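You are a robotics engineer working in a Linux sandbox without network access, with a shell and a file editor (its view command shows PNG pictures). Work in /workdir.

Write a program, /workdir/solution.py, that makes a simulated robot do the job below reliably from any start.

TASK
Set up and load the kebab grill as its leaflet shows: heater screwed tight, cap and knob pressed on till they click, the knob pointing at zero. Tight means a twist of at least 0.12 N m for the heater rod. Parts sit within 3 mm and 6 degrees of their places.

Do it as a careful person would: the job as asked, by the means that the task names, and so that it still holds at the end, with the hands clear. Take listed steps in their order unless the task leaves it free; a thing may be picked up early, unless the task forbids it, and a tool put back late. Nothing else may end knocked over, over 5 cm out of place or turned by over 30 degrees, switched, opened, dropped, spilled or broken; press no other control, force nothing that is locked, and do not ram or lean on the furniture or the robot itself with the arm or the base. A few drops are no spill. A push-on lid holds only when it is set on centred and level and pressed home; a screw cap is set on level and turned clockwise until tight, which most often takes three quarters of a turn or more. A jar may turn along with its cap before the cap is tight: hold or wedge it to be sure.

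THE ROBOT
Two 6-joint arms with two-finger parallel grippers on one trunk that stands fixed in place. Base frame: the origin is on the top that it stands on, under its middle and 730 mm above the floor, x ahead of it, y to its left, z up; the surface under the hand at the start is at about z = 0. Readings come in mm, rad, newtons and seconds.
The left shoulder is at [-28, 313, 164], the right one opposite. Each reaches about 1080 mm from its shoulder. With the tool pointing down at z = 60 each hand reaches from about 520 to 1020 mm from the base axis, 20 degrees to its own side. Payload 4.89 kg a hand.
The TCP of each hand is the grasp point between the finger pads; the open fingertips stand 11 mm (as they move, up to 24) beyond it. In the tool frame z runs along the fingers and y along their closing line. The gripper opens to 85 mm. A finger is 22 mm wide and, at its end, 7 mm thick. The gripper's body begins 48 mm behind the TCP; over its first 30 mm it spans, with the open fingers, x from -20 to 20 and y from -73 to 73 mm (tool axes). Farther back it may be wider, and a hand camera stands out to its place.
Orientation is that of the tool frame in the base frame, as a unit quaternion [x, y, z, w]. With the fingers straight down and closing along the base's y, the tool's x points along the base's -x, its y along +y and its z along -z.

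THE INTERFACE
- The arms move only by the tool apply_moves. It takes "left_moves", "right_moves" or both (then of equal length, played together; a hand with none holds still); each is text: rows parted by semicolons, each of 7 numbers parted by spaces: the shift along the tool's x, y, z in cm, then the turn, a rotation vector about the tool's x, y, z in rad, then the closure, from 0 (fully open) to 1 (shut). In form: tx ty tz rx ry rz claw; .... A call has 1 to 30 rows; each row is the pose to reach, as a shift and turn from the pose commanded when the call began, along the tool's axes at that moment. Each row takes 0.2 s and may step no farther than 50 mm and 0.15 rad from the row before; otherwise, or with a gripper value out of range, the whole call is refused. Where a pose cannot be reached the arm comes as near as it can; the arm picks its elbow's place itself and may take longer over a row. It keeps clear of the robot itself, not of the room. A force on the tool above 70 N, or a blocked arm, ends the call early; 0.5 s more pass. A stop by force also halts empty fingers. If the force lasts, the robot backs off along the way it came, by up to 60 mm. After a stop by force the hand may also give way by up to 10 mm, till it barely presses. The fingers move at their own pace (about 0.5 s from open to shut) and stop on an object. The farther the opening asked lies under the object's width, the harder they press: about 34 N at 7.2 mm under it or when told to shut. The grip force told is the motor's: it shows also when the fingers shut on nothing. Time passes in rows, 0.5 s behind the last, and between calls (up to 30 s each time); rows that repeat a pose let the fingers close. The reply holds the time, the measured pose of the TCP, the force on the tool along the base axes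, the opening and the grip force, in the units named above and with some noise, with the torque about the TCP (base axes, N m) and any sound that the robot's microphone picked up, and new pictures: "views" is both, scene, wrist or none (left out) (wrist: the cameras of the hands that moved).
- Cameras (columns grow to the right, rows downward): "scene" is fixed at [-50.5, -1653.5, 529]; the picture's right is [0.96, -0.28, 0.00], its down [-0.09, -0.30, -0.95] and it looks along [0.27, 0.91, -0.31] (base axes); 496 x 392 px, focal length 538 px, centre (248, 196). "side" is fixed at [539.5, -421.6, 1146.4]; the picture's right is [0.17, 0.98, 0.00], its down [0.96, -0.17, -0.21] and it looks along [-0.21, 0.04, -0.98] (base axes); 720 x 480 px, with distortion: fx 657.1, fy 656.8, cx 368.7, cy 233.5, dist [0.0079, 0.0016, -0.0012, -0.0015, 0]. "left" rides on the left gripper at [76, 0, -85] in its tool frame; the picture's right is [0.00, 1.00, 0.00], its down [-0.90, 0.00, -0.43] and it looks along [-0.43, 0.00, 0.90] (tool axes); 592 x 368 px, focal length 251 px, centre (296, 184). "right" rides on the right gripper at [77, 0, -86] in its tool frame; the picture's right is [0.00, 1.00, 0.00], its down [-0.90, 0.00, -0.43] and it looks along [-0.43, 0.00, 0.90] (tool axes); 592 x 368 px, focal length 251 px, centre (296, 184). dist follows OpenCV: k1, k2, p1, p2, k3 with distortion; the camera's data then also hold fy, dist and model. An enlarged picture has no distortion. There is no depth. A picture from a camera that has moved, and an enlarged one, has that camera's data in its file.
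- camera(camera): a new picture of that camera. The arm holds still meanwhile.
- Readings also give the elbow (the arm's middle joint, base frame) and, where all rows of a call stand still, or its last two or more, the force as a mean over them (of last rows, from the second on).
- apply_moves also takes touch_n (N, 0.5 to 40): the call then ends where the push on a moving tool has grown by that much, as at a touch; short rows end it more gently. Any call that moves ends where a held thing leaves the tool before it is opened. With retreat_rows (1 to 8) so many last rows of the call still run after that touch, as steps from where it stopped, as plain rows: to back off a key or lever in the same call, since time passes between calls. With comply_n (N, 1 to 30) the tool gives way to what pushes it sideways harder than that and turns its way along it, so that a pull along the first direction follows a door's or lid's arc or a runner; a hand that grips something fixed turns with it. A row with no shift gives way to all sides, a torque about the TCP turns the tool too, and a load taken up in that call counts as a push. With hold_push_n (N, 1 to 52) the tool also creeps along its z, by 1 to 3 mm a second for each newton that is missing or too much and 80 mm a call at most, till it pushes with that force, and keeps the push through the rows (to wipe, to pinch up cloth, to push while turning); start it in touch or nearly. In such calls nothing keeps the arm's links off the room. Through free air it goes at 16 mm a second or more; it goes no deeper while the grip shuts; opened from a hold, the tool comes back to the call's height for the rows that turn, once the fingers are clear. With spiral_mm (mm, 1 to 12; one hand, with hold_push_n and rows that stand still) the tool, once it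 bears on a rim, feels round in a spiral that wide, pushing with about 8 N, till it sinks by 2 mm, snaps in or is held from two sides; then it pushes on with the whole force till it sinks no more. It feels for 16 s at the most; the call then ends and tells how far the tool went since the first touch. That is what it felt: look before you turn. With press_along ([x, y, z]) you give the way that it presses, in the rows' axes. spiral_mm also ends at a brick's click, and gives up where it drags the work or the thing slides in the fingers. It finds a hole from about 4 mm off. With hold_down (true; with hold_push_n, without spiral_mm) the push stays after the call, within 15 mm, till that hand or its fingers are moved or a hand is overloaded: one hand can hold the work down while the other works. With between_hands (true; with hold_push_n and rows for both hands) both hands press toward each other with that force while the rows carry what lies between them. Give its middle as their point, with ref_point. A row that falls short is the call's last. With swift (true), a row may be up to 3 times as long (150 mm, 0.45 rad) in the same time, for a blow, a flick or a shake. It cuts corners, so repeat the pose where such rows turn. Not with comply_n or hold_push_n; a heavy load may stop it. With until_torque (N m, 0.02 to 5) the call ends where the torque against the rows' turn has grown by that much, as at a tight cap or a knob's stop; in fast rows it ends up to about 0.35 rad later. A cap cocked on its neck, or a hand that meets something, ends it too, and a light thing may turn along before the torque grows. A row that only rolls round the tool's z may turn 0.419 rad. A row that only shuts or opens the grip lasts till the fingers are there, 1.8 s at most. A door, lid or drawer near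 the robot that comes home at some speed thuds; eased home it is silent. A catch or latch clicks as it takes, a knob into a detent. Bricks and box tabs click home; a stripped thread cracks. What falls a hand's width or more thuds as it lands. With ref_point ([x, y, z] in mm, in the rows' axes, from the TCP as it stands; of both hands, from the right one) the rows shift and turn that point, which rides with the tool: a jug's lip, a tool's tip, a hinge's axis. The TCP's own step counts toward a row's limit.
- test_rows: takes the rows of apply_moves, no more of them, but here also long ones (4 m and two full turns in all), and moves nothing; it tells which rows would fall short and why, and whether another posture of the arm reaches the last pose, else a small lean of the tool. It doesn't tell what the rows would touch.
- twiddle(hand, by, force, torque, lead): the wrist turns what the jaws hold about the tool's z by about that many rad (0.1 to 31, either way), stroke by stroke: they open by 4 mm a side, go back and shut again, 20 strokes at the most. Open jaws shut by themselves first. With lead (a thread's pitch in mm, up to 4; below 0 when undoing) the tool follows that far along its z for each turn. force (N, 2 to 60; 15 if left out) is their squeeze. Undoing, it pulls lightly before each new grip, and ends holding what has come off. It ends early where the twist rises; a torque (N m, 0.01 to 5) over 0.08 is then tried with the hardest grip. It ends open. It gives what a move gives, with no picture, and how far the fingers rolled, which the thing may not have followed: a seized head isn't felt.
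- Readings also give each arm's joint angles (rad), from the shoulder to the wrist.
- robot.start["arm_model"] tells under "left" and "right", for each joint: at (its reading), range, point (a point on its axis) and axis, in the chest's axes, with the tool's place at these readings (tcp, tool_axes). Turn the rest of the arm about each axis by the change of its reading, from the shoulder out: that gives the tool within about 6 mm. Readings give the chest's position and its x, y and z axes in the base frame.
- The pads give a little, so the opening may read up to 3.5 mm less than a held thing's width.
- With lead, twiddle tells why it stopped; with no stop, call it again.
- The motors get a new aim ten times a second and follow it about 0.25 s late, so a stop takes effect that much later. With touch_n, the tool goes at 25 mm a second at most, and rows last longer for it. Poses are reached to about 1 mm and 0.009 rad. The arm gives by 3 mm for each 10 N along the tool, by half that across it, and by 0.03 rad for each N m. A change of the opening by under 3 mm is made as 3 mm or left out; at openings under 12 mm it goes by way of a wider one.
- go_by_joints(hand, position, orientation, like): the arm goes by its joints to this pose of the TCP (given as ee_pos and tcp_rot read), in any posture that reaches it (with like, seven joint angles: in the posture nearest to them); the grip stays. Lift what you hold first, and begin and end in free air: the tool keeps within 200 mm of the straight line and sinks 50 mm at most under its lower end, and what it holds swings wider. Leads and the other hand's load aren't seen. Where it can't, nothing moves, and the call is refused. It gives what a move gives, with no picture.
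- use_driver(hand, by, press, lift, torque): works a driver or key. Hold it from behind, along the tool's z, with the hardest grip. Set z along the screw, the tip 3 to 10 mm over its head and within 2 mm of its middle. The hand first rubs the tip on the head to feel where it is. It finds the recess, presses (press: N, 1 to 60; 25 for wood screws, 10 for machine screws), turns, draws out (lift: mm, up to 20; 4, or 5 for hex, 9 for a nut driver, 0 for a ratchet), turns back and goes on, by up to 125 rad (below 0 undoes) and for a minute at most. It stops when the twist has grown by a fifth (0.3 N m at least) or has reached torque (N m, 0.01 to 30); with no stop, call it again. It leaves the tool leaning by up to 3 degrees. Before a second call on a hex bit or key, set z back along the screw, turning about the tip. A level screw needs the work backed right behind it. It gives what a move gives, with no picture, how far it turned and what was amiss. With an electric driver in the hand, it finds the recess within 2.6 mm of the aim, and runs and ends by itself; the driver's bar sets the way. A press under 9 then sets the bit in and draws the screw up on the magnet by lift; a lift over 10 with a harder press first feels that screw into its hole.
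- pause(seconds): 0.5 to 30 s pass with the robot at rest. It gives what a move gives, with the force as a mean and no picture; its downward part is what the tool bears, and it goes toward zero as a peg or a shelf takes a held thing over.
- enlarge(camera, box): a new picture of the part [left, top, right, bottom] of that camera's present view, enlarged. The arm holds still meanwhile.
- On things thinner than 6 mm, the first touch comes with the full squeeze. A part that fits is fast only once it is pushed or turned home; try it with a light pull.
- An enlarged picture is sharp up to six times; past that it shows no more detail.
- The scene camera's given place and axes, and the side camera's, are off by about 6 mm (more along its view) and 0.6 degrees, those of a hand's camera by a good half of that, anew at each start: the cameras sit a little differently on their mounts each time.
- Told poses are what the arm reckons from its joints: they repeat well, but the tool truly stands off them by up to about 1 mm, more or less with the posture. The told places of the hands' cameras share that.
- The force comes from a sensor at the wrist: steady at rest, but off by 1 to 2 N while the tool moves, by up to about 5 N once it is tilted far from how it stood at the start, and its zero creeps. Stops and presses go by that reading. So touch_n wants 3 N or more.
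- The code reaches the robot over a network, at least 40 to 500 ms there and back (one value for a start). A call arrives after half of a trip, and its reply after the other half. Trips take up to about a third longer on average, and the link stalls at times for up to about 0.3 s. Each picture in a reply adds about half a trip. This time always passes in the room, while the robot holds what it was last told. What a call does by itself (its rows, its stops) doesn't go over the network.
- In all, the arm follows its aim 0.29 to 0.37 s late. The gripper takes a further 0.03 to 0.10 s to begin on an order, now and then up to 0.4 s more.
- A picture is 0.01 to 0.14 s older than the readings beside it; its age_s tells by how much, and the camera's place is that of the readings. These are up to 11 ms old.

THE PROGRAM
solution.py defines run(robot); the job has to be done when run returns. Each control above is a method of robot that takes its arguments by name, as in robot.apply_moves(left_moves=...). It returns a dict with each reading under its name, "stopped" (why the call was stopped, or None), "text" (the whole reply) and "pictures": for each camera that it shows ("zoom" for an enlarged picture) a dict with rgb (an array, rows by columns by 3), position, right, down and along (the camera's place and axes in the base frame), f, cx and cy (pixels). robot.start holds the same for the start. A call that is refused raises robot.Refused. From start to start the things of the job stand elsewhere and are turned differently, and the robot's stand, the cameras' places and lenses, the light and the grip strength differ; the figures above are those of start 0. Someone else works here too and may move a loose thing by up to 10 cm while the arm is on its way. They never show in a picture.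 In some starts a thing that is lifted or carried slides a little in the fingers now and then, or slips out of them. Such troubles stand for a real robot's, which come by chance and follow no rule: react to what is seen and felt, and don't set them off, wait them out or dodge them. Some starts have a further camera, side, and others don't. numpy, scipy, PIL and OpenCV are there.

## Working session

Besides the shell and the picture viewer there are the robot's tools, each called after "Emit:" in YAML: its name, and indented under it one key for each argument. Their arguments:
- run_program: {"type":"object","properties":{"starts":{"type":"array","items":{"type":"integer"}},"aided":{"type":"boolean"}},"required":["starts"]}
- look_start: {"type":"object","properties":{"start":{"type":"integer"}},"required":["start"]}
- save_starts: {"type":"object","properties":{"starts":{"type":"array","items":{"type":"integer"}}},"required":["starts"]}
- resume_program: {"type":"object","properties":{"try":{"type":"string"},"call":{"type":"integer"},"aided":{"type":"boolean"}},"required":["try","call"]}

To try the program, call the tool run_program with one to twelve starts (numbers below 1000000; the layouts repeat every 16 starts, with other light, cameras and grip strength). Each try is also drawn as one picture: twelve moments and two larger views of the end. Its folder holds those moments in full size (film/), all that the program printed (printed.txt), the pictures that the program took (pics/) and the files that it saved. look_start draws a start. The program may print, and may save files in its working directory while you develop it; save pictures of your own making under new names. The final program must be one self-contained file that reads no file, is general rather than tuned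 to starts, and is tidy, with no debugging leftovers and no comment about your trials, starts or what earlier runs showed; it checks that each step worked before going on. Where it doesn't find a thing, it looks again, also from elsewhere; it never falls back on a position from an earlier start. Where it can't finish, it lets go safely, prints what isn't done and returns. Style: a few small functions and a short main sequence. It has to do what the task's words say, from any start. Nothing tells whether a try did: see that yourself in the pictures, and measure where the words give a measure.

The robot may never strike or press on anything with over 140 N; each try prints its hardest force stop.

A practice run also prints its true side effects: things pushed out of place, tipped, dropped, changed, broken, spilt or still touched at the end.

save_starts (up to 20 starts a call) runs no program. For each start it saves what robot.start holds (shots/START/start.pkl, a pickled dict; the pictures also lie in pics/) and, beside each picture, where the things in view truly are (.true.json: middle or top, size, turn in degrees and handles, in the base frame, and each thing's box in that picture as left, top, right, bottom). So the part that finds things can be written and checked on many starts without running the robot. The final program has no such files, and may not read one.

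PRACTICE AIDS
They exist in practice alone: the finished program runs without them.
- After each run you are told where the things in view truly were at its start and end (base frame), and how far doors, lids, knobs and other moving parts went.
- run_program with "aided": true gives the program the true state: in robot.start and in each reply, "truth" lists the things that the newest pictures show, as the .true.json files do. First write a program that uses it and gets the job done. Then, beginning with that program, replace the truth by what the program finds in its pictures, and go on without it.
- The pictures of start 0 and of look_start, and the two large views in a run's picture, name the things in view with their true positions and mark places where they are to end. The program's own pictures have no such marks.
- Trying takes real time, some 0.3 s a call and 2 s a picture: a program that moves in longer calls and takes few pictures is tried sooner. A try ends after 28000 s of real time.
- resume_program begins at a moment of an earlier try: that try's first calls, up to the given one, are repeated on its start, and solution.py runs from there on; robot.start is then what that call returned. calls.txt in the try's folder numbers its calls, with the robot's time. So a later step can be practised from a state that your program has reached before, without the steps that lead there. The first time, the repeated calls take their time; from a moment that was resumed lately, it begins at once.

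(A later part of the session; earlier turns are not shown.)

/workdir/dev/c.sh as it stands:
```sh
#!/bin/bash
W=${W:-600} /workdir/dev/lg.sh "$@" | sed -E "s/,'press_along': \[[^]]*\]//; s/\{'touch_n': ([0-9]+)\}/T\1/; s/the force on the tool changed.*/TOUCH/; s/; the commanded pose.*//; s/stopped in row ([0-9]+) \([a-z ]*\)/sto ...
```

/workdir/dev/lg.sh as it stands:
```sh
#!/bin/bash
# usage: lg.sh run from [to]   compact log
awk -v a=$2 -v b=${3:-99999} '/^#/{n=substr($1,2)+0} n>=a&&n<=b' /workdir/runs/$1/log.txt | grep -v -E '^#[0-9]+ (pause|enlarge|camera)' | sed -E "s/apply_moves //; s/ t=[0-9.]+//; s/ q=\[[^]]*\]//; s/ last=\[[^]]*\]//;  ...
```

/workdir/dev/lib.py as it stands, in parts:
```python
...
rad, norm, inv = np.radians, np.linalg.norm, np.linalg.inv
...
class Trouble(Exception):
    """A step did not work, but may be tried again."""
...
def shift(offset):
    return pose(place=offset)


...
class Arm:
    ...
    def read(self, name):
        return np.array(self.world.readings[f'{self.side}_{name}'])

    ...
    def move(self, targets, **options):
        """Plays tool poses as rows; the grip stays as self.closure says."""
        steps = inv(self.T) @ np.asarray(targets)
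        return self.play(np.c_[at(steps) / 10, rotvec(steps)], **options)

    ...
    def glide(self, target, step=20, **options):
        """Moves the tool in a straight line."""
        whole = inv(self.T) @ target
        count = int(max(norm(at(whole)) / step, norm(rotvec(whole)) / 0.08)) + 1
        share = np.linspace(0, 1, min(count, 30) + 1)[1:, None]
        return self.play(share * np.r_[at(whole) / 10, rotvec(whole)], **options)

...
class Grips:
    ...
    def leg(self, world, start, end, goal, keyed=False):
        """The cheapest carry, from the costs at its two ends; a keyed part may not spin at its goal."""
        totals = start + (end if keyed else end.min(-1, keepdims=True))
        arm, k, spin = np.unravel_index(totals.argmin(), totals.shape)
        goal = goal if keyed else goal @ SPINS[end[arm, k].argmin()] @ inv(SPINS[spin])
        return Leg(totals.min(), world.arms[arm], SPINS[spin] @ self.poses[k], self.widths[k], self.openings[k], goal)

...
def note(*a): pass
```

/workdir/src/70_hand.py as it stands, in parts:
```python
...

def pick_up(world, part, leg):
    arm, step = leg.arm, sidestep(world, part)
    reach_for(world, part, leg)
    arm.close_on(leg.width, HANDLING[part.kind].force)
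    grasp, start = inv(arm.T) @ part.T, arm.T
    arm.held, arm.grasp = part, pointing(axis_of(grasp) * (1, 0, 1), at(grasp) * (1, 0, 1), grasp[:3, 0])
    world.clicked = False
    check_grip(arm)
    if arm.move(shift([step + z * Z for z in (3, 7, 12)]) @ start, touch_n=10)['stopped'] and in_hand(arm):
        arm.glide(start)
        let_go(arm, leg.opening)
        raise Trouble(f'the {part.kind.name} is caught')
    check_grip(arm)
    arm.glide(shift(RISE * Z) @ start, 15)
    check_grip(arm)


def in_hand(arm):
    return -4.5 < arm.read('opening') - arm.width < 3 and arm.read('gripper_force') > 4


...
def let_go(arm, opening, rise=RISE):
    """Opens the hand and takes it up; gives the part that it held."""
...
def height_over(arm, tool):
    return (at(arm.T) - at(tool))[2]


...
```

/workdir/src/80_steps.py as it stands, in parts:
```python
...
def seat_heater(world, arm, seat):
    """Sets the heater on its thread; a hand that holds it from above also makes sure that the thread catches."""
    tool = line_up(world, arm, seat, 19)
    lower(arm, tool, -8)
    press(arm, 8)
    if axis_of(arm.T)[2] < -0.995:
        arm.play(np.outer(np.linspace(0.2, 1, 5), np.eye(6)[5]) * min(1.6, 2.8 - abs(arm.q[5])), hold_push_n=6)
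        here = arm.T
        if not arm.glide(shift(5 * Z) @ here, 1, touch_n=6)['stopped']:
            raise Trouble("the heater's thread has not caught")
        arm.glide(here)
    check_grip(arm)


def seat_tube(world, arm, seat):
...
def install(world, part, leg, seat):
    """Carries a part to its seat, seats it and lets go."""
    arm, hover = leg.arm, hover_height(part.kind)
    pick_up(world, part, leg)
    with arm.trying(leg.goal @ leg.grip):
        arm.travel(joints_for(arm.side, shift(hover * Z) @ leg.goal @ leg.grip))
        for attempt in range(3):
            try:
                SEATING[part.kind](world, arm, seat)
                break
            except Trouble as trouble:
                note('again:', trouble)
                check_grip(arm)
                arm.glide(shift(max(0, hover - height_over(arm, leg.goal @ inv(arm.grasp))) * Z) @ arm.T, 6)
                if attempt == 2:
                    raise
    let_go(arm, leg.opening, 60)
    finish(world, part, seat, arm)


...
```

```bash
cd /workdir; for r in 043_start31 043_start23 043_start28 043_start29 043_start30 043_start24; do echo "== $r"; grep -n "hold_push_n': 6" runs/$r/log.txt | head -3 | cut -c1-80; done; C=230 dev/c.sh 043_start31 105 122
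```

```text
== 043_start31
123:#112 apply_moves left {'hold_push_n': 6} rows=5 last=[0.00 0.00 0.00 0.00 0.
== 043_start23
149:#134 apply_moves right {'hold_push_n': 6} rows=5 last=[0.00 0.00 0.00 0.00 0
== 043_start28
124:#113 apply_moves left {'hold_push_n': 6} rows=5 last=[0.00 0.00 0.00 0.00 0.
== 043_start29
126:#115 apply_moves right {'hold_push_n': 6} rows=5 last=[0.00 0.00 0.00 0.00 0
== 043_start30
208:#181 apply_moves left {'hold_push_n': 6} rows=5 last=[0.00 0.00 0.00 0.00 0.
== 043_start24
169:#152 apply_moves right {'hold_push_n': 6} rows=5 last=[0.00 0.00 0.00 0.00 0
#105 left  rows=15 p=[335.0,-295.4,273.5] F=[0.3,-0.5,-1.4] M=[0.1,0.07,-0.02] o=25.9 g=28.1
#106 left  rows=4 p=[334.4,-295.7,223.6] F=[0.3,-0.1,-1.1] M=[0.02,0.05,0.02] o=25.9 g=27.8
  hand 0.31 [0.4,-0.6,-0.02] [-0.27,0.17,0.01] * 0.31 [0.44,-0.61,-0.1] [-0.31,0.24,0.16] 
line_up heater grill 0.32 [-0.14,-0.06,0.0]
#109 left T8 rows=3 p=[334.3,-295.5,208.5] F=[0.5,-0.8,-0.3] M=[0.13,0.09,0.02] o=25.9 g=28.3
#110 left T5 rows=6 p=[334.4,-294.4,201.5] F=[0.8,-0.6,-0.1] M=[0.07,0.11,0.01] o=25.9 g=28.0 | stop5: TOUCH
gap 12.32
#111 left {'hold_push_n': 8} rows=2 p=[334.4,-294.4,201.5] F=[0.0,0.8,8.1] M=[0.11,0.15,0.01] o=25.9 g=28.3
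#112 left {'hold_push_n': 6} rows=5 p=[335.5,-294.9,201.0] F=[2.6,-0.8,4.2] M=[0.14,0.02,0.04] o=25.9 g=27.9
#113 left T6 rows=6 p=[335.3,-294.9,201.0] F=[2.6,-1.6,-5.2] M=[0.06,-0.06,0.04] o=25.9 g=28.0
again: the heater's thread has not caught
#114 left  rows=4 p=[335.1,-294.9,224.7] F=[-0.4,-0.6,-16.3] M=[0.13,-0.19,-0.02] o=25.9 g=28.0
  hand 0.52 [-1.61,0.26,-0.01] [0.01,0.27,0.01] * 0.53 [-2.62,0.29,1.39] [-0.01,1.35,0.06] 
line_up heater grill 0.1 [-1.25,-2.49,0.0]
again: the heater or its seat does not show
#117 left  rows=1 p=[335.2,-294.9,224.7] F=[0.0,-0.7,-16.7] M=[0.14,-0.15,-0.02] o=25.9 g=27.3
  hand 0.53 [-1.39,0.34,-0.05] [0.05,0.35,-0.01] * 0.54 [-0.88,0.34,-0.88] [0.07,0.32,0.04] 
line_up heater grill 0.1 [0.86,-0.05,0.0]
again: the heater or its seat does not show
#120 left  rows=1 p=[335.2,-294.9,224.7] F=[0.0,-0.3,-16.2] M=[0.08,-0.14,-0.02] o=25.9 g=28.3
!! 120 the heater or its seat does not show
== heater 1 120 347
#121 left  rows=4 p=[334.7,-295.1,276.2] F=[-0.1,0.1,-16.2] M=[0.02,-0.14,-0.02] o=25.9 g=28.1
#122 left  rows=20 p=[430.6,-85.1,225.6] F=[-0.3,-1.2,-13.5] M=[-0.02,0.03,0.0] o=25.9 g=28.1
```

```bash
cd /workdir; for a in "043_start23 132 137" "043_start28 111 116" "043_start29 113 119" "043_start30 179 185" "043_start24 150 156"; do echo "== $a"; C=170 dev/c.sh $a | grep -v -E '^ *(hand|line_up)'; done; grep -n "^#113" runs/043_start31/log.txt | cut -c1-700;  grep -n "^#116" runs/043_start29/log.txt | cut -c1-700
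```

```text
== 043_start23 132 137
#132 right T5 rows=6 p=[391.0,-485.6,201.6] F=[-0.5,1.2,-0.7] M=[-0.03,-0.09,0.01] o=25.6 g=48.4 | stop6: TOUCH
gap 12.2
#133 right {'hold_push_n': 8} rows=2 p=[391.0,-485.7,201.5] F=[-2.1,2.8,10.2] M=[-0.19,0.15,-0.02] o=25.6 g=48.4
#134 right {'hold_push_n': 6} rows=5 p=[392.6,-485.3,201.3] F=[4.3,1.3,4.8] M=[0.21,0.24,0.03] o=25.6 g=49.1
#135 right T6 rows=6 p=[391.5,-485.5,201.7] F=[2.5,1.4,-4.8] M=[0.27,-0.01,0.04] o=25.6 g=48.3
again: the heater's thread has not caught
#136 right  rows=4 p=[390.6,-485.0,225.4] F=[-0.3,0.7,-17.0] M=[-0.07,-0.17,-0.03] o=25.6 g=48.1
== 043_start28 111 116
#111 left T5 rows=6 p=[374.6,5.4,202.3] F=[0.1,-0.6,1.0] M=[0.04,-0.01,0.03] o=25.6 g=39.9 | stop6: TOUCH
gap 12.24
#112 left {'hold_push_n': 8} rows=2 p=[374.5,5.4,202.3] F=[1.7,0.5,7.6] M=[0.08,0.01,0.01] o=25.6 g=39.8
#113 left {'hold_push_n': 6} rows=5 p=[375.2,5.4,201.5] F=[3.7,-4.0,4.4] M=[0.26,0.17,0.04] o=25.6 g=39.4
#114 left T6 rows=5 p=[374.4,5.3,201.9] F=[2.4,-2.0,-3.4] M=[0.25,0.0,0.04] o=25.6 g=39.7
again: the heater's thread has not caught
#115 left  rows=4 p=[373.9,6.1,225.7] F=[-0.1,0.4,-15.6] M=[-0.03,-0.17,-0.01] o=25.6 g=39.4
== 043_start29 113 119
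#113 right T5 rows=6 p=[388.7,-390.7,202.5] F=[-5.3,-0.7,-0.7] M=[-0.04,-0.05,0.01] o=25.5 g=23.0 | stop5: TOUCH
gap 13.28
#114 right {'hold_push_n': 8} rows=2 p=[388.8,-390.8,202.5] F=[-7.6,-1.4,10.7] M=[-0.26,0.08,0.01] o=25.5 g=22.9
#115 right {'hold_push_n': 6} rows=5 p=[390.3,-390.2,202.2] F=[-2.0,0.6,4.6] M=[-0.12,-0.25,0.03] o=25.5 g=23.1
#116 right T6 rows=5 p=[390.3,-390.2,202.2] F=[-0.9,0.8,-0.9] M=[-0.07,-0.04,0.0] o=25.5 g=22.9 | stop5: TOUCH
#117 right  rows=1 p=[390.3,-390.2,202.2] F=[-0.6,0.5,-0.5] M=[-0.05,-0.04,0.0] o=25.5 g=22.7
#118 right  rows=1 p=[390.4,-390.2,202.1] F=[-0.6,0.8,0.0] M=[-0.1,-0.08,0.01] o=42.2 g=0.1
#119 right  rows=6 p=[389.5,-389.9,262.0] F=[0.0,0.6,-0.7] M=[-0.07,0.0,-0.01] o=42.2 g=0.0
== 043_start30 179 185
#179 left T5 rows=6 p=[387.0,-13.2,204.3] F=[-5.3,1.6,-0.1] M=[0.05,-0.09,0.0] o=25.6 g=35.5 | stop4: TOUCH
gap 14.77
#180 left {'hold_push_n': 8} rows=2 p=[387.0,-13.2,204.2] F=[-6.3,3.3,10.3] M=[0.13,-0.01,-0.02] o=25.6 g=35.5
#181 left {'hold_push_n': 6} rows=5 p=[387.9,-13.3,203.6] F=[-4.5,2.3,5.1] M=[0.03,0.0,0.03] o=25.6 g=35.4
#182 left T6 rows=6 p=[387.8,-13.3,203.6] F=[-1.1,0.4,-0.6] M=[-0.01,-0.04,0.02] o=25.6 g=35.2 | stop6: TOUCH
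#183 left  rows=1 p=[387.9,-13.3,203.6] F=[-3.4,1.6,0.3] M=[-0.04,-0.02,0.02] o=25.6 g=35.0
#184 left  rows=1 p=[388.9,-13.4,203.5] F=[-0.4,0.6,0.5] M=[-0.1,-0.03,-0.02] o=41.6 g=0.1
#185 left  rows=6 p=[388.3,-13.3,263.9] F=[-0.6,0.4,-0.2] M=[-0.05,-0.08,-0.01] o=41.6 g=0.1
== 043_start24 150 156
#150 right T5 rows=6 p=[327.3,-425.9,202.3] F=[0.0,0.3,1.3] M=[-0.07,0.01,0.0] o=25.5 g=52.7 | stop6: TOUCH
gap 12.12
#151 right {'hold_push_n': 8} rows=2 p=[327.3,-425.9,202.3] F=[-1.1,1.0,6.4] M=[-0.03,0.04,-0.04] o=25.5 g=53.4
#152 right {'hold_push_n': 6} rows=5 p=[327.0,-426.0,201.8] F=[-4.2,0.2,6.2] M=[-0.17,0.14,0.03] o=25.5 g=53.1
#153 right T6 rows=6 p=[326.9,-426.0,201.8] F=[-1.3,0.3,0.1] M=[-0.03,-0.06,0.0] o=25.5 g=52.9 | stop6: TOUCH
#154 right  rows=1 p=[327.1,-425.9,201.8] F=[-4.4,-1.0,0.7] M=[0.0,-0.04,-0.03] o=25.5 g=53.1
#155 right  rows=1 p=[326.9,-425.8,201.7] F=[-0.6,0.2,0.5] M=[-0.02,-0.05,-0.02] o=41.7 g=0.1
#156 right  rows=5 p=[327.3,-425.5,261.5] F=[-0.3,-0.6,-0.9] M=[0.1,-0.02,-0.01] o=41.7 g=0.1
124:#113 apply_moves left {'touch_n': 6} rows=6 last=[0.00 -0.00 -0.50 0.00 0.00 -0.00 0.89] t=237.1 p=[335.3, -294.9, 201.0] q=[1.03, 0.68, 1.03, 1.7, 1.57, -1.6] F=[2.6, -1.6, -5.2] M=[0.06, -0.06, 0.04] o=25.9 g=28.0 | 
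127:#116 apply_moves right {'touch_n': 6} rows=5 last=[0.00 -0.00 -0.50 -0.00 0.00 0.00 0.93] t=281.6 p=[390.3, -390.2, 202.2] q=[-0.33, -0.42, 2.27, 1.84, 1.57, 1.52] F=[-0.9, 0.8, -0.9] M=[-0.07, -0.04, 0.0] o=25.5 g=22.9 | stopped in row 5 (right hand): the force on the tool changed by as much as was asked; the commanded pose now lies on the row's line, as far along as the tool got
```

```bash
cd /workdir; cat src/50_world.py; cat src/55_survey.py
```

```text
class World:
    """The robot, and all that it knows of the table: the parts, the room's relief, and the finer one of the ground."""
    CORNER, SIZE, UNSEEN, BOARD = np.array([-300, -1500]), np.array([1100, 2600]), 300, 10

    def __init__(self, robot):
        self.robot, self.readings = robot, dict(robot.start)
        self.wide = dict(robot.start['pictures'])
        self.left, self.right = self.arms = [Arm(self, 'left'), Arm(self, 'right')]
        self.grill, self.parts, self.lost, self.mirages = None, [], [], []
        self.searches, self.clicked = 0, False
        self.bounds, self.sill = np.array([[-420, -1300], [720, 560]], float), np.zeros((0, 7))
        self.grounds = np.full((3, *self.SIZE // 4), np.nan, np.float32)
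        self.scan([])

    def call(self, name, **arguments):
        try:
            reply = getattr(self.robot, name)(**arguments)
        except self.robot.Refused as refusal:
            raise Trouble(f'{name} was refused: {refusal}')
        self.readings.update(reply)
        self.clicked |= any(sound in reply.get('heard', '') for sound in ('snap', 'click'))
        return reply

    def all(self, kind):
        return [part for part in self.parts if part.kind is kind]

    def loose(self, kind):
        return [part for part in self.all(kind) if not part.placed]

    def besides(self, part):
        return [other for other in self.parts if other is not part]

    def lose(self, part):
        """Strikes off a part that is no longer where it was thought to be."""
        self.parts.remove(part)
        self.lost.append(part)

    def solids(self):
        standing = [part for part in self.parts if all(part is not arm.held for arm in self.arms)]
        return np.vstack([MAST, self.sill] + [part.solids() for part in standing])

    def robot_spheres(self):
        mast = [(*(c[:3] + (c[3:6] - c[:3]) * t), c[6] + 3) for c in MAST[:3]
                for t in np.linspace(0, 1, int(norm(c[3:6] - c[:3]) / 25))]
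        return np.vstack([mast] + [arm.spheres() for arm in self.arms])

    def unknown(self, points, gap):
        """Which points lie on none of the known parts."""
        result = np.ones(len(points), bool)
        for part in self.parts:
            near = np.flatnonzero(norm(points - part.middle, axis=1) < part.kind.length / 2 + 2 * part.kind.radius + 40)
            result[near] &= cylinder_distance(points[near], part.solids()) > gap * (1 + part.kind.clear)
        return result

    def scan(self, pairs):
        """Maps the table from pairs of views from high up; a point counts if more pairs bear it out than see through it."""
        scans = [(a, levelled(stereo(a, b, middle, 0.4 * a.depth(middle), a.depth(middle) + 80))) for a, b, middle in pairs]
        self.points = np.vstack([np.zeros((0, 3))] + [off_robot(surface[::3], view) for view, surface in scans])
        self.votes = sum((agreement(self.points, *scan) for scan in scans), np.zeros(len(self.points)))
        self.map_room()

    def map_room(self):
        """Builds the reliefs of all that is not a known part; what no view has reached counts as high."""
        self.points[~self.unknown(self.points, 14), 2] = 0
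        cells = self.SIZE // 10
        heights = height_map(self.points[self.votes >= 2], self.CORNER, cells, 10, 0.75, 3)
        places = self.CORNER + 10 * grid(*map(np.arange, cells)).reshape(*cells, 2)
        self.seen = ndimage.binary_fill_holes(ndimage.binary_closing(np.isfinite(heights), iterations=2))
        far = np.min([norm(places - arm.base[:2], axis=-1) for arm in self.arms], 0) > 300
        heights = ndimage.grey_opening(np.nan_to_num(heights), 2)
        heights[~self.seen & far & (places[..., 0] > 250)] = self.UNSEEN
        lowest, median, highest = np.sort(self.grounds, 0)
        self.ground = np.where(np.isnan(highest), lowest, median)
        close = ndimage.map_coordinates(np.isfinite(self.ground), np.indices(cells) * 2.5, order=0)
        self.room = Relief(np.where(heights > np.where(close, 70, 20), heights, -1), self.CORNER, 10, 100)
        ground = np.minimum(np.nan_to_num(self.ground), 80)
        self.floor = Relief(np.select([ground < 5.5, ground < 17], [-1, self.BOARD], ground), self.CORNER, 4, 24)

    def see_through(self, a, b, middle):
        """Gives the surface that two more views show, and takes votes from the room's points in front of it."""
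        surface = stereo(a, b, middle, 0.5 * a.depth(middle), (a.depth(middle) + middle[2]) * 1.2)
        tall = self.points[:, 2] > 15
        self.votes[tall] += 2 * np.minimum(agreement(self.points[tall], a, surface), 0)
        return off_robot(surface[::2], a)

    def scan_closely(self, a, b, middle):
        """Takes the ground's heights around a point from two close views; the last three such scans of a spot count.

        Doubtful points of the room that float high above this ground are struck off."""
        surface = self.see_through(a, b, middle)
        bare = surface[self.unknown(surface, 6) & (norm((surface - self.grill.middle)[:, :2], axis=1) > GRILL.radius + 8)]
        shown, heights = (height_map(points, self.CORNER, self.ground.shape, 4, 0.4, 4) for points in (surface, bare))
        below = ndimage.map_coordinates(shown, (self.points[:, :2] - self.CORNER).T / 4, order=0, cval=np.nan)
        self.votes[(self.votes == 2) & (self.points[:, 2] > below + 150)] = 0
        nearest = ndimage.distance_transform_edt(np.isnan(heights), return_distances=False, return_indices=True)
        around = np.minimum(ndimage.minimum_filter(heights[tuple(nearest)], 7), self.BOARD)
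        filled = np.where(np.isnan(heights), around, heights)
        shown = ndimage.binary_fill_holes(ndimage.binary_closing(np.isfinite(shown), iterations=3))
        newest = [ndimage.median_filter(filled, 3), *self.grounds[:2]]
        self.grounds = np.where(ndimage.binary_erosion(shown, iterations=2), np.float32(newest), self.grounds)
        self.map_room()

    def scanned(self, points):
        """Which points lie over ground that has been seen from close by."""
        cells = np.moveaxis((points[..., :2] - self.CORNER) / 4, -1, 0)
        return ndimage.map_coordinates(np.isfinite(self.ground), cells, order=0)

    def obstacles(self, arm, other=None):
        """The distance function of all that an arm has to keep clear of; the other arm rests unless it is given."""
        solids = np.vstack([self.solids(), arm.other.cylinders(arm.other.resting()) if other is None else other])
        low = solids[:, [2, 5]].max(1) + solids[:, 6] < 200

        def distance(points):
            inside = np.minimum(points[..., :2] - self.bounds[0], self.bounds[1] - points[..., :2]).min(-1)
            gaps = np.min([inside, points[..., 2], cylinder_distance(points, solids[~low]), self.room.distance(points)], 0)
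            near = points[..., 2] < 290
            gaps[near] = np.min([gaps[near], cylinder_distance(points[near], solids[low]), self.floor.distance(points[near])], 0)
            return gaps
        return distance

    def credit(self, part):
        """How far the room's relief speaks for a part: it stands clear of other things, and shows there if it is tall."""
        if sum(overlap(part, [mirage]) for mirage in self.mirages if mirage.kind is part.kind) > 1:
            return 0
        around, rim = (self.room.height(part.middle + (part.kind.radius + more) * ring(24)) for more in (25, -4))
        crowded = (around > 60).mean() > 0.35
        missing = part.kind is TUBE and part.upright and not (np.abs(rim - 140) < 30).any()
        return 0.5 if crowded or missing else 0.8 if part.T[2, 2] < -0.8 else 1

    def take_stock(self, kinds, views, box):
        for kind in kinds:
            missing = STOCK[kind][0] - len(self.all(kind))
            self.parts += detect(kind, views, box, self.parts, missing, self.credit) if missing else []
            self.map_room()

    def stations(self, arm, middle, distance, base, wish):
        """Pairs of joint angles from which an arm's camera sees a point, with their costs."""
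        angles = grid(rad([0, 18, 36]), circle(8), circle(12))
        angles = angles[(angles[:, 0] > 0) | (angles[:, 1] == 0)]
        sights = turn(Z, angles[:, 1]) @ turn(Y, angles[:, 0]) @ turn(Z, angles[:, 2] - angles[:, 1]) @ DOWN
        tools = [shift(middle) @ sights @ shift([s * base / 2, 0, -distance]) @ turn(X, -rad(11)) @ inv(CAMERA)
                 for s in (-1, 1)]
        q = joints_for(arm.side, np.stack(tools, 1))
        cost = wish(sights) + 0.5 * np.abs(q[:, 0] - arm.q) @ (1, 1, 1, 0.5, 0.5, 0.3)
        low, high = arm.yaw_range(arm.q[0], self.solids())
        usable = (np.abs(q[:, 0] - q[:, 1]).max(1) < 0.7) & (low < q[:, 0, 0]) & (q[:, 0, 0] < high)
        return [(cost[k], arm, q[k]) for k in np.flatnonzero(usable)]

    def look(self, middle, distance, widths, arms=None, base=60, wish=lambda sights: 12 * (1 + sights[:, 2, 2])):
        """Views of a point from a hand's camera, from one place or from two that lie `base` apart."""
        arms = arms or self.arms
        clear = {arm: self.obstacles(arm) for arm in arms}
        options = [(cost + more / 30, arm, q) for arm in arms for more in (0, 70, 160)
                   for cost, arm, q in self.stations(arm, middle, distance + more, base, wish)]
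        for _, arm, q in sorted(options, key=lambda option: option[0]):
            if self.in_sight(arm, q, middle) and arm.clearance(q, clear[arm], 85).min() > 12:
                break
        else:
            raise Trouble('no place to look from')
        if len(self.parts) > 1:
            arm.other.rest()
        arm.travel(q[0])
        arm.grip(85)
        views = [arm.photo(middle, width) if width else arm.photo() for width in widths]
        if base:
            arm.follow([arm.q, q[1]])
            views += [arm.photo(middle, width) if width else arm.photo() for width in widths]
        return views

    def in_sight(self, arm, q, middle):
        links, tools = skeleton(arm.side, q)
        line = middle + (at(tools @ CAMERA)[:, None] - middle) * np.linspace(0.2, 0.9, 12)[:, None]
        tall = [p.solids() for p in self.parts if p.upright and norm((p.middle - middle)[:2]) > 20 and p.kind.length > 100]
        solids = np.vstack([MAST, arm.other.cylinders(arm.other.resting())] + tall)
        return min(cylinder_distance(line, solids).min(), *((segment_distance(line, a, b) - r).min() for a, b, r in links[:6])) > 12

    def fence_in(self):
        """Bounds the arms' room by the walls and the window sill, which show too poorly to be mapped."""
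        x, y, _ = at(self.grill.T)
        self.bounds[1] = x + 345, max(y + 900, 540)
        self.sill = cylinder((x + 355, y - 1500, 255), (x + 355, y + 1500, 255), 60)[None]

    def move_grill(self, T):
        """Notes the grill's new pose, for it and for what sits on it."""
        change = T @ inv(self.grill.T)
        for part in self.parts:
            part.T = change @ part.T if part.placed else part.T


def off_robot(points, view):
    """The points that do not lie on the robot as it stood for a view."""
    for *centre, radius in view.robot[view.robot[:, 2] - view.robot[:, 3] < World.UNSEEN]:
        points = points[norm(points - centre, axis=1) > radius + 15]
    return points[points[:, 2] > -15]


# ---------------------------------------------------------------- taking stock

def best_grill(views, spots, attitudes, others=()):
    rough = [part for view in views for part in search(GRILL, attitudes, spots, [view], 2, 8)]
    return max((refine(part, views, 12, 0.08, others, (1, 1, 0, 0, 0, 1), rounds=5) for part in rough), key=lambda p: p.score)


def find_grill(world):
    """Raises both hands and finds the grill in what they see, from other places if need be."""
    for arm in world.arms:
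        arm.glide(shift(100 * Z) @ arm.T, 30)
        arm.grip(0)
        arm.strength = arm.read('gripper_force')
        note('strength', arm.strength)
        arm.grip(85)
    for more in (0, 0.4, -0.4):
        for arm in world.arms:
            arm.travel(np.array([arm.q[0] + more, 0.05, 0.9, 0.95, np.pi / 2, arm.q[0] + more]))
        views = [arm.photo() for arm in world.arms]
        spots = grid(np.arange(200, 560, 8), np.arange(-800, 400, 8), [0])
        world.grill = best_grill(views, spots, [np.eye(4)])
        if world.grill.score > 0.14:
            world.grill.placed = True
            world.parts = [world.grill]
            world.fence_in()
            return
    raise Trouble('the grill was not found')


def check_grill(world, turns=(0,)):
    """Looks whether the grill has been moved, or turned by one of these angles."""
    T = world.grill.T
    views = world.look(at(T) + PLATE * Z, 380, [520], base=0)
    spots = at(T) + grid(*[np.arange(-112, 113, 8)] * 2, [0])
    fit = best_grill(views, spots, pose(T[:3, :3]) @ turn(Z, turns), world.besides(world.grill))
    note('grill', fit.score, at(fit.T) - at(T), np.degrees(rotvec(inv(T) @ fit.T))[2])
    if fit.score > 0.25 and norm(at(fit.T) - at(T)) + 100 * norm(rotvec(inv(T) @ fit.T)) > 3:
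        world.move_grill(fit.T)


def calibrate(world, arm):
    """Finds how an arm's camera sits on its mount, from views of the grill from all round."""
    views, middle = [], at(world.grill.T) + PLATE * Z
    for k in range(5):
        wanted = turn(Z, 2.5 * k) @ turn(Y, rad(20)) @ turn(Z, -1.25 * k) @ DOWN
        views += world.look(middle, 230 + 110 * (k % 2), [390], [arm], 0,
                            lambda sights: 12 * norm(rotvec(inv(wanted) @ sights), axis=1))
    arm.mount = mount_error(views, world.grill)
    return views


def usual_box(world, kind):
    """Where a kind is likely to lie: the skewers right of the grill, the other parts left of it."""
    y = world.grill.middle[1]
    return [(0, y - 600), (640, y + 200)] if kind is SKEWER else [(-40, y + 40), (690, y + 620)]


def survey(world):
    """Maps the table, calibrates both cameras and takes stock of the parts."""
    find_grill(world)
    pairs, y = [], world.grill.middle[1]
    for offset in (390, 130, -130, -390):
        arm = world.left if offset > 0 and y < -300 else world.right
        if arm is world.right:
            world.left.rest()
        middle = np.array([330, y + offset, 0])
        views = world.look(middle, 560, [None, 780], [arm], 70, lambda s: 12 * (1 + s[:, 2, 2]) + 8 * (1 - abs(s[:, 0, 0])))
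        pairs += [(*views[::2], middle), (*views[1::2], middle)]
    views = [view for pair in pairs for view in pair[:2]]
    world.scan(pairs)
    world.take_stock(list(STOCK)[:-1], views, usual_box(world, CUP))
    close = calibrate(world, world.right) + calibrate(world, world.left)
    for view in views + close:
        view.T = view.told @ getattr(world, view.side).mount
    world.grill.T = refine(world.grill, close, 10, 0.05, free=(1, 1, 0, 0, 0, 1), rounds=6).T
    world.parts = [world.grill]
    world.scan(pairs)
    for kind in STOCK:
        world.take_stock([kind], views, usual_box(world, kind))
    return views
```

```bash
cd /workdir; cat src/60_plan.py
```

```text
# ---------------------------------------------------------------- planning a part's way

@dataclass
class Hold:
    """A family of grips across a part's axis; in each list the best comes first."""
    width: float                # between the pads
    levels: tuple               # how far along the part the pads reach
    tilts: tuple                # of the tool against the part, in degrees; above 0 the camera is low
    beyond: tuple = (11.5,)     # how far the pads reach past the part's axis
    play: tuple = (16,)         # how much wider than the part the hand opens
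    cost: float = 0

    def styles(self):
        """Rows of level, tilt, beyond, play, width and cost."""
        choices = self.levels, rad(self.tilts), self.beyond, self.play
        costs = self.cost + grid(*(np.arange(len(values)) for values in choices)) @ (0.2, 0.4, 0.5, 1)
        return np.c_[grid(*choices), np.full(len(costs), self.width), costs]


@dataclass
class Handling:
    """How a kind is seated; the first hold is the one for that, the others only serve to move it."""
    seats: np.ndarray           # in the grill's frame
    mouth: float                # how far above its seat the part meets the grill
    force: float                # of the grip
    holds: list


ACROSS, BACKWARDS = (90, -90, 65, -65), (115, -115, 135, -135)
HANDLING = {
    HEATER: Handling(shift([PLATE * Z]), 12, 50, [
        Hold(25.6, (116,), (0, 20, -20, 45, -45)), Hold(25.6, (112,), ACROSS, (9, 6)), Hold(20.4, (65, 40), ACROSS, (9, 6))]),
    TUBE: Handling(shift([PLATE * Z]), 146, 35, [
        Hold(46.4, (106,), (0, 20, -20, 45, -45, 55), (13,)), Hold(46.4, (57, 85, 25), ACROSS + BACKWARDS, (12, 7), (16, 8))]),
    CAP: Handling(shift([CAP_LEVEL * Z]), 12, 50, [
        Hold(22.2, (8,), (0, 15, -15, 30, -30)), Hold(22.2, (8,), (45, -45, 65, -65), (9,))]),
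    CUP: Handling(shift(PEGS + PLATE * Z), 26, 28, [
        Hold(52, (8,), (12, 20, 0, 30, -20, -35), play=(14, 8)), Hold(52, (4,), (45, -45, 60, -60), (9,), (14, 8)),
        Hold(52, (13.5,), (135, -135), (9,), (14, 8))]),
    SKEWER: Handling(shift(PEGS + PLATE * Z), 26, 22, [
        Hold(16, (145,), (40, 34), (12, 9.5), (14, 7)), Hold(16, (145, 155), ACROSS, (11, 8), (14, 7)),
        Hold(28.8, (75, 60, 90, 45, 102), ACROSS + BACKWARDS[:2], (11, 7, 4), (12, 6), 1)]),
    KNOB: Handling(shift([31.5 * Z - SHAFT_OUT * X]), 11, 50, [
        Hold(28, (4,), (0, 15, -15, 30, -30, 45, -45, 60, -60), (10.5,), (16, 8)),
        Hold(28, (-2,), ACROSS, (10, 6, 3), (16, 8)), Hold(28, (14,), (135, -135), (10,), (16, 8))])}
RISE, CUP_DROP, DETOUR, PATIENCE = 75, 11, 100, 12
SPINS = turn(Z, circle(24))


@dataclass
class Leg:
    """One carry: the arm, the tool's pose in the part's frame, the openings on and around it, and the part's goal."""
    cost: float
    arm: Arm
    grip: np.ndarray
    width: float
    opening: float
    goal: np.ndarray


@dataclass
class Grips:
    """Some ways to hold a part, as poses of the tool in the part's frame; each may be spun around the part."""
    poses: np.ndarray
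    widths: np.ndarray
    openings: np.ndarray
    costs: np.ndarray

    def some(self, numbers):
        return Grips(*(values[numbers] for values in vars(self).values()))

    def tools(self, T):
        """The tool's poses for a part at T, by grip and spin."""
        return T @ SPINS @ self.poses[:, None]

    def rate_for(self, world, arm, T, top):
        """The costs at a part at T, for a hand that comes down from `top` above it; infinite where it cannot."""
        tools, rises = self.tools(T), np.r_[0, 12, np.linspace(30, top, int(top / 35) + 1)]
        reach = shift(np.outer(fingertip(self.widths) - fingertip(self.openings), Z))
        q = joints_for(arm.side, shift(np.outer(rises, Z))[:, None, None] @ tools @ reach[:, None])
        low, high = arm.yaw_range(arm.yaw_towards(world.grill.middle), world.solids())
        usable = (np.abs(np.diff(q, axis=0)).max((0, 3)) < 0.5) & (low < q[0, ..., 0]) & (q[0, ..., 0] < high)
        usable &= (tools[..., 2, 2] < 0.1) & (np.abs(tools[..., 2, 1]) < 0.55)
        strain = (((q[0] - LIMITS.mean(1)) / np.ptp(LIMITS, axis=1) * 2) ** 4).sum(-1)
        costs = np.where(usable, 2 * strain + self.costs[:, None], np.inf)
        for tool in arm.failed:
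            costs += 8 * (norm(tools - tool, axis=-2)[..., 1:] < (0.4, 0.3, 15)).all(-1)
        distance = world.obstacles(arm) if usable.any() else None
        for level, opening in product(q, np.unique(self.openings)):
            chosen = np.isfinite(costs) & (self.openings == opening)[:, None]
            if chosen.any():
                gaps, radii = arm.gaps(level[chosen], distance, opening)
                crowding = np.exp(-np.maximum(gaps, 0) / (2 + 0.25 * radii)) @ np.sqrt(radii) / 12
                costs[chosen] += np.where(gaps.min(1) > 0.3, crowding, np.inf)
        return costs

    def rate(self, world, T, top=RISE):
        """The costs by arm, grip and spin."""
        return np.stack([self.rate_for(world, arm, T, top) for arm in world.arms])

    def leg(self, world, start, end, goal, keyed=False):
        """The cheapest carry, from the costs at its two ends; a keyed part may not spin at its goal."""
        totals = start + (end if keyed else end.min(-1, keepdims=True))
        arm, k, spin = np.unravel_index(totals.argmin(), totals.shape)
        goal = goal if keyed else goal @ SPINS[end[arm, k].argmin()] @ inv(SPINS[spin])
        return Leg(totals.min(), world.arms[arm], SPINS[spin] @ self.poses[k], self.widths[k], self.openings[k], goal)

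    def on_the_spot(self, world, T):
        """The best grip on a part that is to stay where it is."""
        costs = self.rate(world, T)
        return self.leg(world, costs, costs, T, True)


def grips_of(holds):
    level, tilt, beyond, play, widths, costs = np.vstack([hold.styles() for hold in holds]).T
    sin, cos = np.sin(tilt), np.cos(tilt)
    tips = np.c_[np.sign(tilt) * (beyond - 11 * np.abs(cos)), 0 * tilt, level + 11 * np.abs(sin) * np.sign(cos)]
    poses = shift(tips) @ DOWN @ turn(Y, -tilt) @ shift(np.outer(-fingertip(widths), Z))
    return Grips(poses, widths, widths + play, costs)


def hover_height(kind):
    return HANDLING[kind].mouth + 22


def seat_costs(world, kind, seat):
    """The grips with which a kind is seated, and their costs at a seat; those with a blocked view cost more."""
    grips, T = grips_of(HANDLING[kind].holds[:1]), world.grill.T @ seat
    costs = grips.rate(world, shift(CUP_DROP * Z * (kind is CUP)) @ T, max(hover_height(kind), RISE))
    if kind is SKEWER:
        eyes = at(shift(hover_height(kind) * Z) @ grips.tools(T) @ CAMERA)
        lines = np.array([np.linspace(eyes, at(T) + z * Z, 12)[:-3] for z in (60, 100, 140)])
        placed = np.vstack([part.solids() for part in world.parts if part.placed])
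        costs += 12 * (cylinder_distance(lines, placed) < 8).any(1).mean(0)
    return grips, costs


def presses(kind):
    """The ways to press on a part's top with the shut fingertips."""
    return grips_of([Hold(0, (kind.length + 6,), (0, 15, -15, 30, -30), (20,), (0,))])


def knob_cost(world, T):
    """What it would cost to seat the knob and to press it, with the grill at T and all else in place."""
    real, seat = (world.grill, world.parts), HANDLING[KNOB].seats[0]
    world.grill = Part(GRILL, T)
    world.parts = [world.grill] + [Part(kind, T @ s) for kind in HANDLING if kind is not KNOB for s in HANDLING[kind].seats]
    cost = max(seat_costs(world, KNOB, seat)[1].min(), presses(KNOB).rate(world, T @ seat).min())
    world.grill, world.parts = real
    return cost


def stand_cost(world, step, angle):
    """The cost of the knob after a step and a turn of the grill, with that of the move and of what it would graze."""
    way = shift(np.outer([0.5, 1], step)) @ world.grill.T @ turn(Z, [angle / 2, angle])
    rim = np.vstack([(p.x, p.y, 7) + p.outer * ring(32) for p in GRILL.pieces if p.low == 0])
    points, others = apply(way, rim), np.vstack([MAST] + [part.solids() for part in world.besides(world.grill)])
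    gaps = np.minimum(cylinder_distance(points, others), world.room.distance(points))
    return knob_cost(world, way[1]) + np.maximum(8 - gaps, 0).sum() / 10 + norm(step) / 40 + 2 * abs(angle)


def free_places(world, part):
    """Poses in which a part could be put down on level ground, well clear of all else, the handiest first."""
    kind, middle = part.kind, world.grill.middle
    stands = kind is not SKEWER and (part.upright or kind is not HEATER)
    attitudes = list(SPINS[::2 if kind in (KNOB, TUBE) else 24]) if stands else []
    attitudes += list(lying(kind, 12)) if kind is SKEWER or not part.upright else []
    spots = grid(np.arange(130, 560, 30), middle[1] + np.arange(-480, 540, 30), [0])
    poses = (shift(spots)[:, None] @ np.array(attitudes)).reshape(-1, 4, 4)
    spheres = Part(kind, np.eye(4)).spheres()
    centres, radius = apply(poses, spheres[:, :3]), spheres[0, 3]
    rim = (centres[:, :, None] + (radius + 8) * ring(4)).reshape(len(poses), -1, 3)
    heights = np.maximum(np.maximum(world.floor.height(rim), world.room.height(rim)), 0)
    others = np.vstack([MAST, FEET] + [other.solids() for other in world.besides(part)])
    level = np.flatnonzero((np.ptp(heights, axis=1) < 1) & (heights[:, 0] <= world.BOARD))
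    level = level[[cylinder_distance(centres[k], others).min() > radius + 20 for k in level]]
    poses = shift(np.outer(heights[level, 0], Z)) @ poses[level]
    way = sum(norm(at(poses @ kind.middle) - end, axis=1) for end in (part.middle, middle))
    return poses[np.argsort(way + 600 * ~world.scanned(rim[level]).all(1) + 400 * rng.random(len(way)))]


def relay_leg(world, part, seat):
    """The cheapest carry to a free place, if possible one from where the part can be taken to its seat."""
    seating, end = seat_costs(world, part.kind, seat)
    moving = grips_of(HANDLING[part.kind].holds)
    start = moving.rate(world, part.T)
    best = np.argsort(start.min((0, 2)))[:16]
    moving, start, legs, keyed = moving.some(best), start[:, best], [], part.kind is KNOB
    for place in free_places(world, part)[:200] if np.isfinite(start).any() else ():
        second = seating.leg(world, seating.rate(world, place), end, place, keyed).cost
        if second < np.inf or sum(leg.cost >= DETOUR for leg in legs) < 25:
            first = moving.leg(world, start, moving.rate(world, place), place, keyed and place[2, 2] > 0.5)
            first.cost += min(second, DETOUR * (2 - place[2, 2]))
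            legs += [first] if first.cost < np.inf else []
        if sum(leg.cost < DETOUR for leg in legs) >= 10:
            break
    if not legs:
        raise Trouble(f'no way to move the {part.kind.name}')
    return min(legs, key=lambda leg: leg.cost)


def way_down(world, arm):
    """The carry that takes a held part to a free place, as it is held now."""
    grips = Grips(inv(arm.grasp)[None], np.array([arm.width]), np.array([arm.width + 10]), np.zeros(1))
    for place in [*free_places(world, arm.held)[:200], arm.held.T]:
        costs = grips.rate_for(world, arm, place, RISE)[0]
        if costs.min() < 20:
            break
    return Leg(costs.min(), arm, grips.poses[0], arm.width, grips.openings[0], place @ SPINS[costs.argmin()])


def sidestep(world, part):
    """A small level step that takes a part away from what stands close beside it, if anything does."""
    steps, spheres = np.vstack([np.zeros(3), 3 * ring(8)]), part.spheres()
    others = np.vstack([MAST, FEET] + [other.solids() for other in world.besides(part)])
    gaps = cylinder_distance(spheres[:, :3] + steps[:, None] + 10 * Z, others) - spheres[:, 3]
    return steps[np.argmax(np.minimum(gaps.min(1), 4) - norm(steps, axis=1) / 3)]


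def burden(world, part):
    """How much of the other loose parts lies on top of a part."""
    solids = part.solids()
    points = np.linspace(solids[:, :3], solids[:, 3:6], 4)[None] + np.outer([12, 24, 36], Z)[:, None, None]
    others = np.vstack([MAST] + [other.solids() for other in world.besides(part) if not other.placed])
    return (cylinder_distance(points, others) < 0.5 * solids[:, 6] + 1).any(0).sum()
```

```bash
cd /workdir; python3 - <<'E'
p='src/80_steps.py'
s=open(p).read()
old='''        here = arm.T
        if not arm.glide(shift(5 * Z) @ here, 1, touch_n=6)['stopped']:
            raise Trouble("the heater's thread has not caught")
        arm.glide(here)
'''
new='''        here = arm.T
        arm.glide(shift(5 * Z) @ here, 1, touch_n=6)
        note('pull', height_over(arm, here))
        if height_over(arm, here) > 3:
            raise Trouble("the heater's thread has not caught")
        arm.glide(here)
'''
assert old in s
s=s.replace(old,new)
old='''                arm.glide(shift(max(0, hover - height_over(arm, leg.goal @ inv(arm.grasp))) * Z) @ arm.T, 6)
                if attempt == 2:
'''
new='''                if not lift(arm, max(0, hover - height_over(arm, leg.goal @ inv(arm.grasp))) * Z):
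                    break
                if attempt == 2:
'''
assert old in s
s=s.replace(old,new)
open(p,'w').write(s)
p='src/70_hand.py'
s=open(p).read()
old='''def pick_up(world, part, leg):
'''
new='''def lift(arm, step):
    """Raises the held part by a step, and says whether it came freely; one that is caught is set back."""
    start = arm.T
    reply = arm.glide(shift(step) @ start, 4, touch_n=10)
    if (reply['stopped'] or arm.read('ft_force')[2] < -10) and in_hand(arm):
        arm.glide(start, 4)
        return False
    return True


def pick_up(world, part, leg):
'''
s=s.replace(old,new)
old='''    if arm.move(shift([step + z * Z for z in (3, 7, 12)]) @ start, touch_n=10)['stopped'] and in_hand(arm):
        arm.glide(start)
        let_go(arm, leg.opening)
'''
print(old in s)
open(p,'w').write(s)
E
cat dev/why.py; cat dev/data.py | head -80; ls runs/043_start24 | head -30; ls runs/043_start24/ck_* | sort -t_ -k3 -n | tail -3
```

```text
True
from data import *
def why(w,part,holds=slice(None),T=None,top=RISE,arms=None,n=4):
    hs=holds if isinstance(holds,list) else HANDLING[part.kind].holds[holds]; g=grips_of(hs); g_styles=np.vstack([h.styles() for h in hs]); T=part.T if T is None else T
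    for arm in arms or w.arms:
        tools=g.tools(T); rises=np.r_[0,12,np.linspace(30,top,int(top/35)+1)]
        reach=shift(np.outer(fingertip(g.widths)-fingertip(g.openings),Z))
        q=joints_for(arm.side,shift(np.outer(rises,Z))[:,None,None]@tools@reach[:,None])
        low,high=arm.yaw_range(arm.yaw_towards(w.grill.middle),w.solids())
        down=(tools[...,2,2]<0.1)&(np.abs(tools[...,2,1])<0.55)
        ik=down&(np.abs(np.diff(q,axis=0)).max((0,3))<0.5); yaw=ik&(low<q[0,...,0])&(q[0,...,0]<high)
        print(arm.side,'down',down.sum(),'ik',ik.sum(),'yaw',yaw.sum(),f([low,high],2))
        srcs={'self':lambda p:np.full(p.shape[:-1],1e3),'table':lambda p:p[...,2].copy(),'floor':w.floor.distance,'room':w.room.distance,
              'other':lambda p:cylinder_distance(p,arm.other.cylinders(arm.other.resting())),'mast':lambda p:cylinder_distance(p,MAST)}
        for i,p in enumerate(w.parts):
            if norm(p.middle-at(T))<500: srcs[f'{p.kind.name}{i}'+('*' if p is part else '')]=(lambda s:lambda x:cylinder_distance(x,s))(p.solids())
        rows=[]
        S,K=np.nonzero(yaw); D=w.obstacles(arm); c=[arm.gaps(q[:,s,k],D,g.openings[s])[0].min() for s,k in zip(S,K)]
        for s,k in [(S[i],K[i]) for i in np.argsort(c)[::-1][:n]]:
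            r={name:arm.gaps(q[:,s,k],d,g.openings[s])[0] for name,d in srcs.items()}
            bad={name:(round(float(v.min()),1),int(v.min(0).argmin())) for name,v in r.items() if v.min()<1.5 and (name=='self' or v.min()<r['self'].min())}
            rows.append((min(v.min() for v in r.values()),f(axis_of(tools[s,k]),2),f(g_styles[s,:5]*[1,57.3,1,1,1]),bad))
        for r in sorted(rows,key=lambda r:-r[0])[:n]: print('   ',round(r[0],1),*r[1:])
def floormap(w,c,half=200,sc=2):
    g=grid(np.arange(half,-half,-1/sc),np.arange(half,-half,-1/sc)); P=np.c_[g+c[:2],np.zeros(len(g))]; n=2*half*sc
    h=ndimage.map_coordinates(w.ground,((P[:,:2]-w.CORNER)/4).T,order=0).reshape(n,n); r=w.room.height(P).reshape(n,n)
    im=cv2.applyColorMap(np.uint8(np.clip((np.nan_to_num(h)+5)*4,0,255)),cv2.COLORMAP_TURBO)[...,::-1].copy(); im[np.isnan(h)]=60
    im[r>0]=(im[r>0]*0.5+np.minimum(r[r>0],250)[:,None]*[0.5,0,0.5]).astype(np.uint8)
    for p in w.parts:
        for s in p.solids():
            a,b=[tuple(((half-(x[:2]-c[:2]))*sc)[::-1].astype(int).tolist()) for x in (s[:3],s[3:6])]
            if p.upright: cv2.circle(im,a,int(s[6]*sc),(255,255,255),1)
            else:
                d=unit(np.cross(s[3:6]-s[:3],Z))*s[6]
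                cv2.polylines(im,[np.array([((half-(x[:2]-c[:2]))*sc)[::-1] for x in (s[:3]+d,s[3:6]+d,s[3:6]-d,s[:3]-d)]).astype(np.int32)],True,(255,255,255),1)
    return im
def near(w,c): return min(w.parts[1:],key=lambda p:norm((p.middle-np.r_[c,0][:3])[:2]))
import sys,glob,pickle,json,time; sys.path.insert(0,'/workdir/dev')
from lib import *
from PIL import Image
np.set_printoptions(precision=2,suppress=True,linewidth=160)
def mk(d):
    v=View.__new__(View); v.__dict__.update(d); v.cache={}; return v
def survey_views(s):
    f=sorted(glob.glob(f'/workdir/runs/01[01]_start{s}/views.pkl'))[-1]
    d=pickle.load(open(f,'rb'))
    return {k:([mk(x) for x in v] if k=='first' else (v[0],[mk(x) for x in v[1]])) for k,v in d.items()}
def truth(s):
    th={}
    for f in glob.glob(f'/workdir/shots/{s}/pics/*.true.json'):
        for t in json.load(open(f))['things']: th[(t['name'],tuple(t['centre']))]=t
    return list(th.values())
def tile(ims,cols):
    H=max(i.shape[0] for i in ims); W=max(i.shape[1] for i in ims); rows=-(-len(ims)//cols)
    m=np.zeros((rows*H,cols*W,3),np.uint8)
    for k,im in enumerate(ims): m[k//cols*H:k//cols*H+im.shape[0],k%cols*W:k%cols*W+im.shape[1]]=im
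    return m
def show(im,name='m'): Image.fromarray(im).save(f'/workdir/tmp/{name}.png')
def overlay(view,parts,scale=1,color=(0,255,255),paints=False,dens=2):
    im=cv2.resize(view.rgb,None,fx=scale,fy=scale,interpolation=cv2.INTER_CUBIC)
    for p in parts:
        m=p.kind.marks(apply(inv(p.T),at(view.T)[None])[0],dens)
        uv=((view.project(apply(p.T,m[:,:3]))+0.5)*scale).astype(int)
        for (u,v),c in zip(uv,m[:,7]):
            if 0<=u<im.shape[1] and 0<=v<im.shape[0] and (c<0 or paints): im[v,u]=color if c<0 else (255,255,0)
    return im
def tiltof(T): return round(float(np.degrees(np.arccos(np.clip(T[2,2],-1,1)))))
def f(x,n=0): return np.round(np.asarray(x,float),n).astype(int if n==0 else float).tolist()
def load(run):
    d=pickle.load(open(f'/workdir/runs/{run}/views.pkl','rb'))
    return {k:([mk(x) for x in v] if isinstance(v,list) else v) for k,v in d.items()}
def _hide(self,parts):
    if not hasattr(self,'robot'):
        self.base=self.hidden.copy(); self.robot=np.zeros((0,4))
    _h(self,parts)
    if hasattr(self,'base'): self.hidden|=self.base
_h=View.hide; View.hide=_hide
exec(open('/workdir/dev/ck.py').read())
def world(run,first=True):
    fs=sorted(glob.glob(f'/workdir/runs/{run}/ck_*.pkl'),key=lambda s:int(s.split('_')[-1][:-4]))
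    w=restore(fs[0] if first is True else fs[-1] if first is False else f'/workdir/runs/{run}/ck_{first}.pkl')
    return w,[mk(x) for x in w.extra or []]
def pic(run,n,w,side,opening=85):
    fn=glob.glob(f'/workdir/runs/{run}/pics/{n:03d}_*.png')[0]; j=json.load(open(fn[:-4]+'.json'))
    j['rgb']=np.array(Image.open(fn).convert('RGB')); arm=getattr(w,side)
    v=View(j,arm,np.zeros((0,4))); v.tool=v.told@inv(CAMERA); h=hand_spheres(opening)
    v.robot=np.c_[apply(v.tool,h[:,:3]),h[:,3]]; v.hide(()); return v
import re
def picfile(run,n):
    calls=[int(m[1]) for l in open(f'/workdir/runs/{run}/log.txt') if (m:=re.match(r'#(\d+) (enlarge|camera)',l))]
    fs=sorted(glob.glob(f'/workdir/runs/{run}/pics/*.png'),key=lambda s:int(s.split('/')[-1].split('_')[0]))
    fs=fs[len(fs)-len(calls):]
    return next(x for c,x in zip(calls,fs) if c>=n)
def img(run,n): return np.array(Image.open(picfile(run,n)).convert('RGB'))
def pic(run,n,w,side,opening=85):
    fn=picfile(run,n); j=json.load(open(fn[:-4]+'.json'))
    j['rgb']=img(run,n); arm=getattr(w,side)
    v=View(j,arm,np.zeros((0,4))); v.tool=v.told@inv(CAMERA); h=hand_spheres(opening)
    v.robot=np.c_[apply(v.tool,h[:,:3]),h[:,3]]; v.hide(()); return v
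def before(run,n):
    ns=sorted(int(s.split('_')[-1][:-4]) for s in glob.glob(f'/workdir/runs/{run}/ck_*.pkl'))
    return world(run,max(k for k in ns if k<n))[0]
def qat(run,n):
    l=next(l for l in open(f'/workdir/runs/{run}/log.txt') if l.startswith(f'#{n} ')); return np.array(eval(re.search(r' q=(\[[^]]*\])',l)[1]))
calls.txt
ck_1002.pkl
ck_1018.pkl
ck_1034.pkl
ck_1050.pkl
ck_124.pkl
ck_168.pkl
ck_206.pkl
ck_246.pkl
ck_277.pkl
ck_309.pkl
ck_341.pkl
ck_379.pkl
ck_410.pkl
ck_441.pkl
ck_474.pkl
ck_502.pkl
ck_561.pkl
ck_620.pkl
ck_680.pkl
ck_710.pkl
ck_782.pkl
ck_850.pkl
ck_88.pkl
ck_931.pkl
ck_945.pkl
ck_955.pkl
ck_970.pkl
ck_986.pkl
film
runs/043_start24/ck_1018.pkl
runs/043_start24/ck_1034.pkl
runs/043_start24/ck_1050.pkl
```

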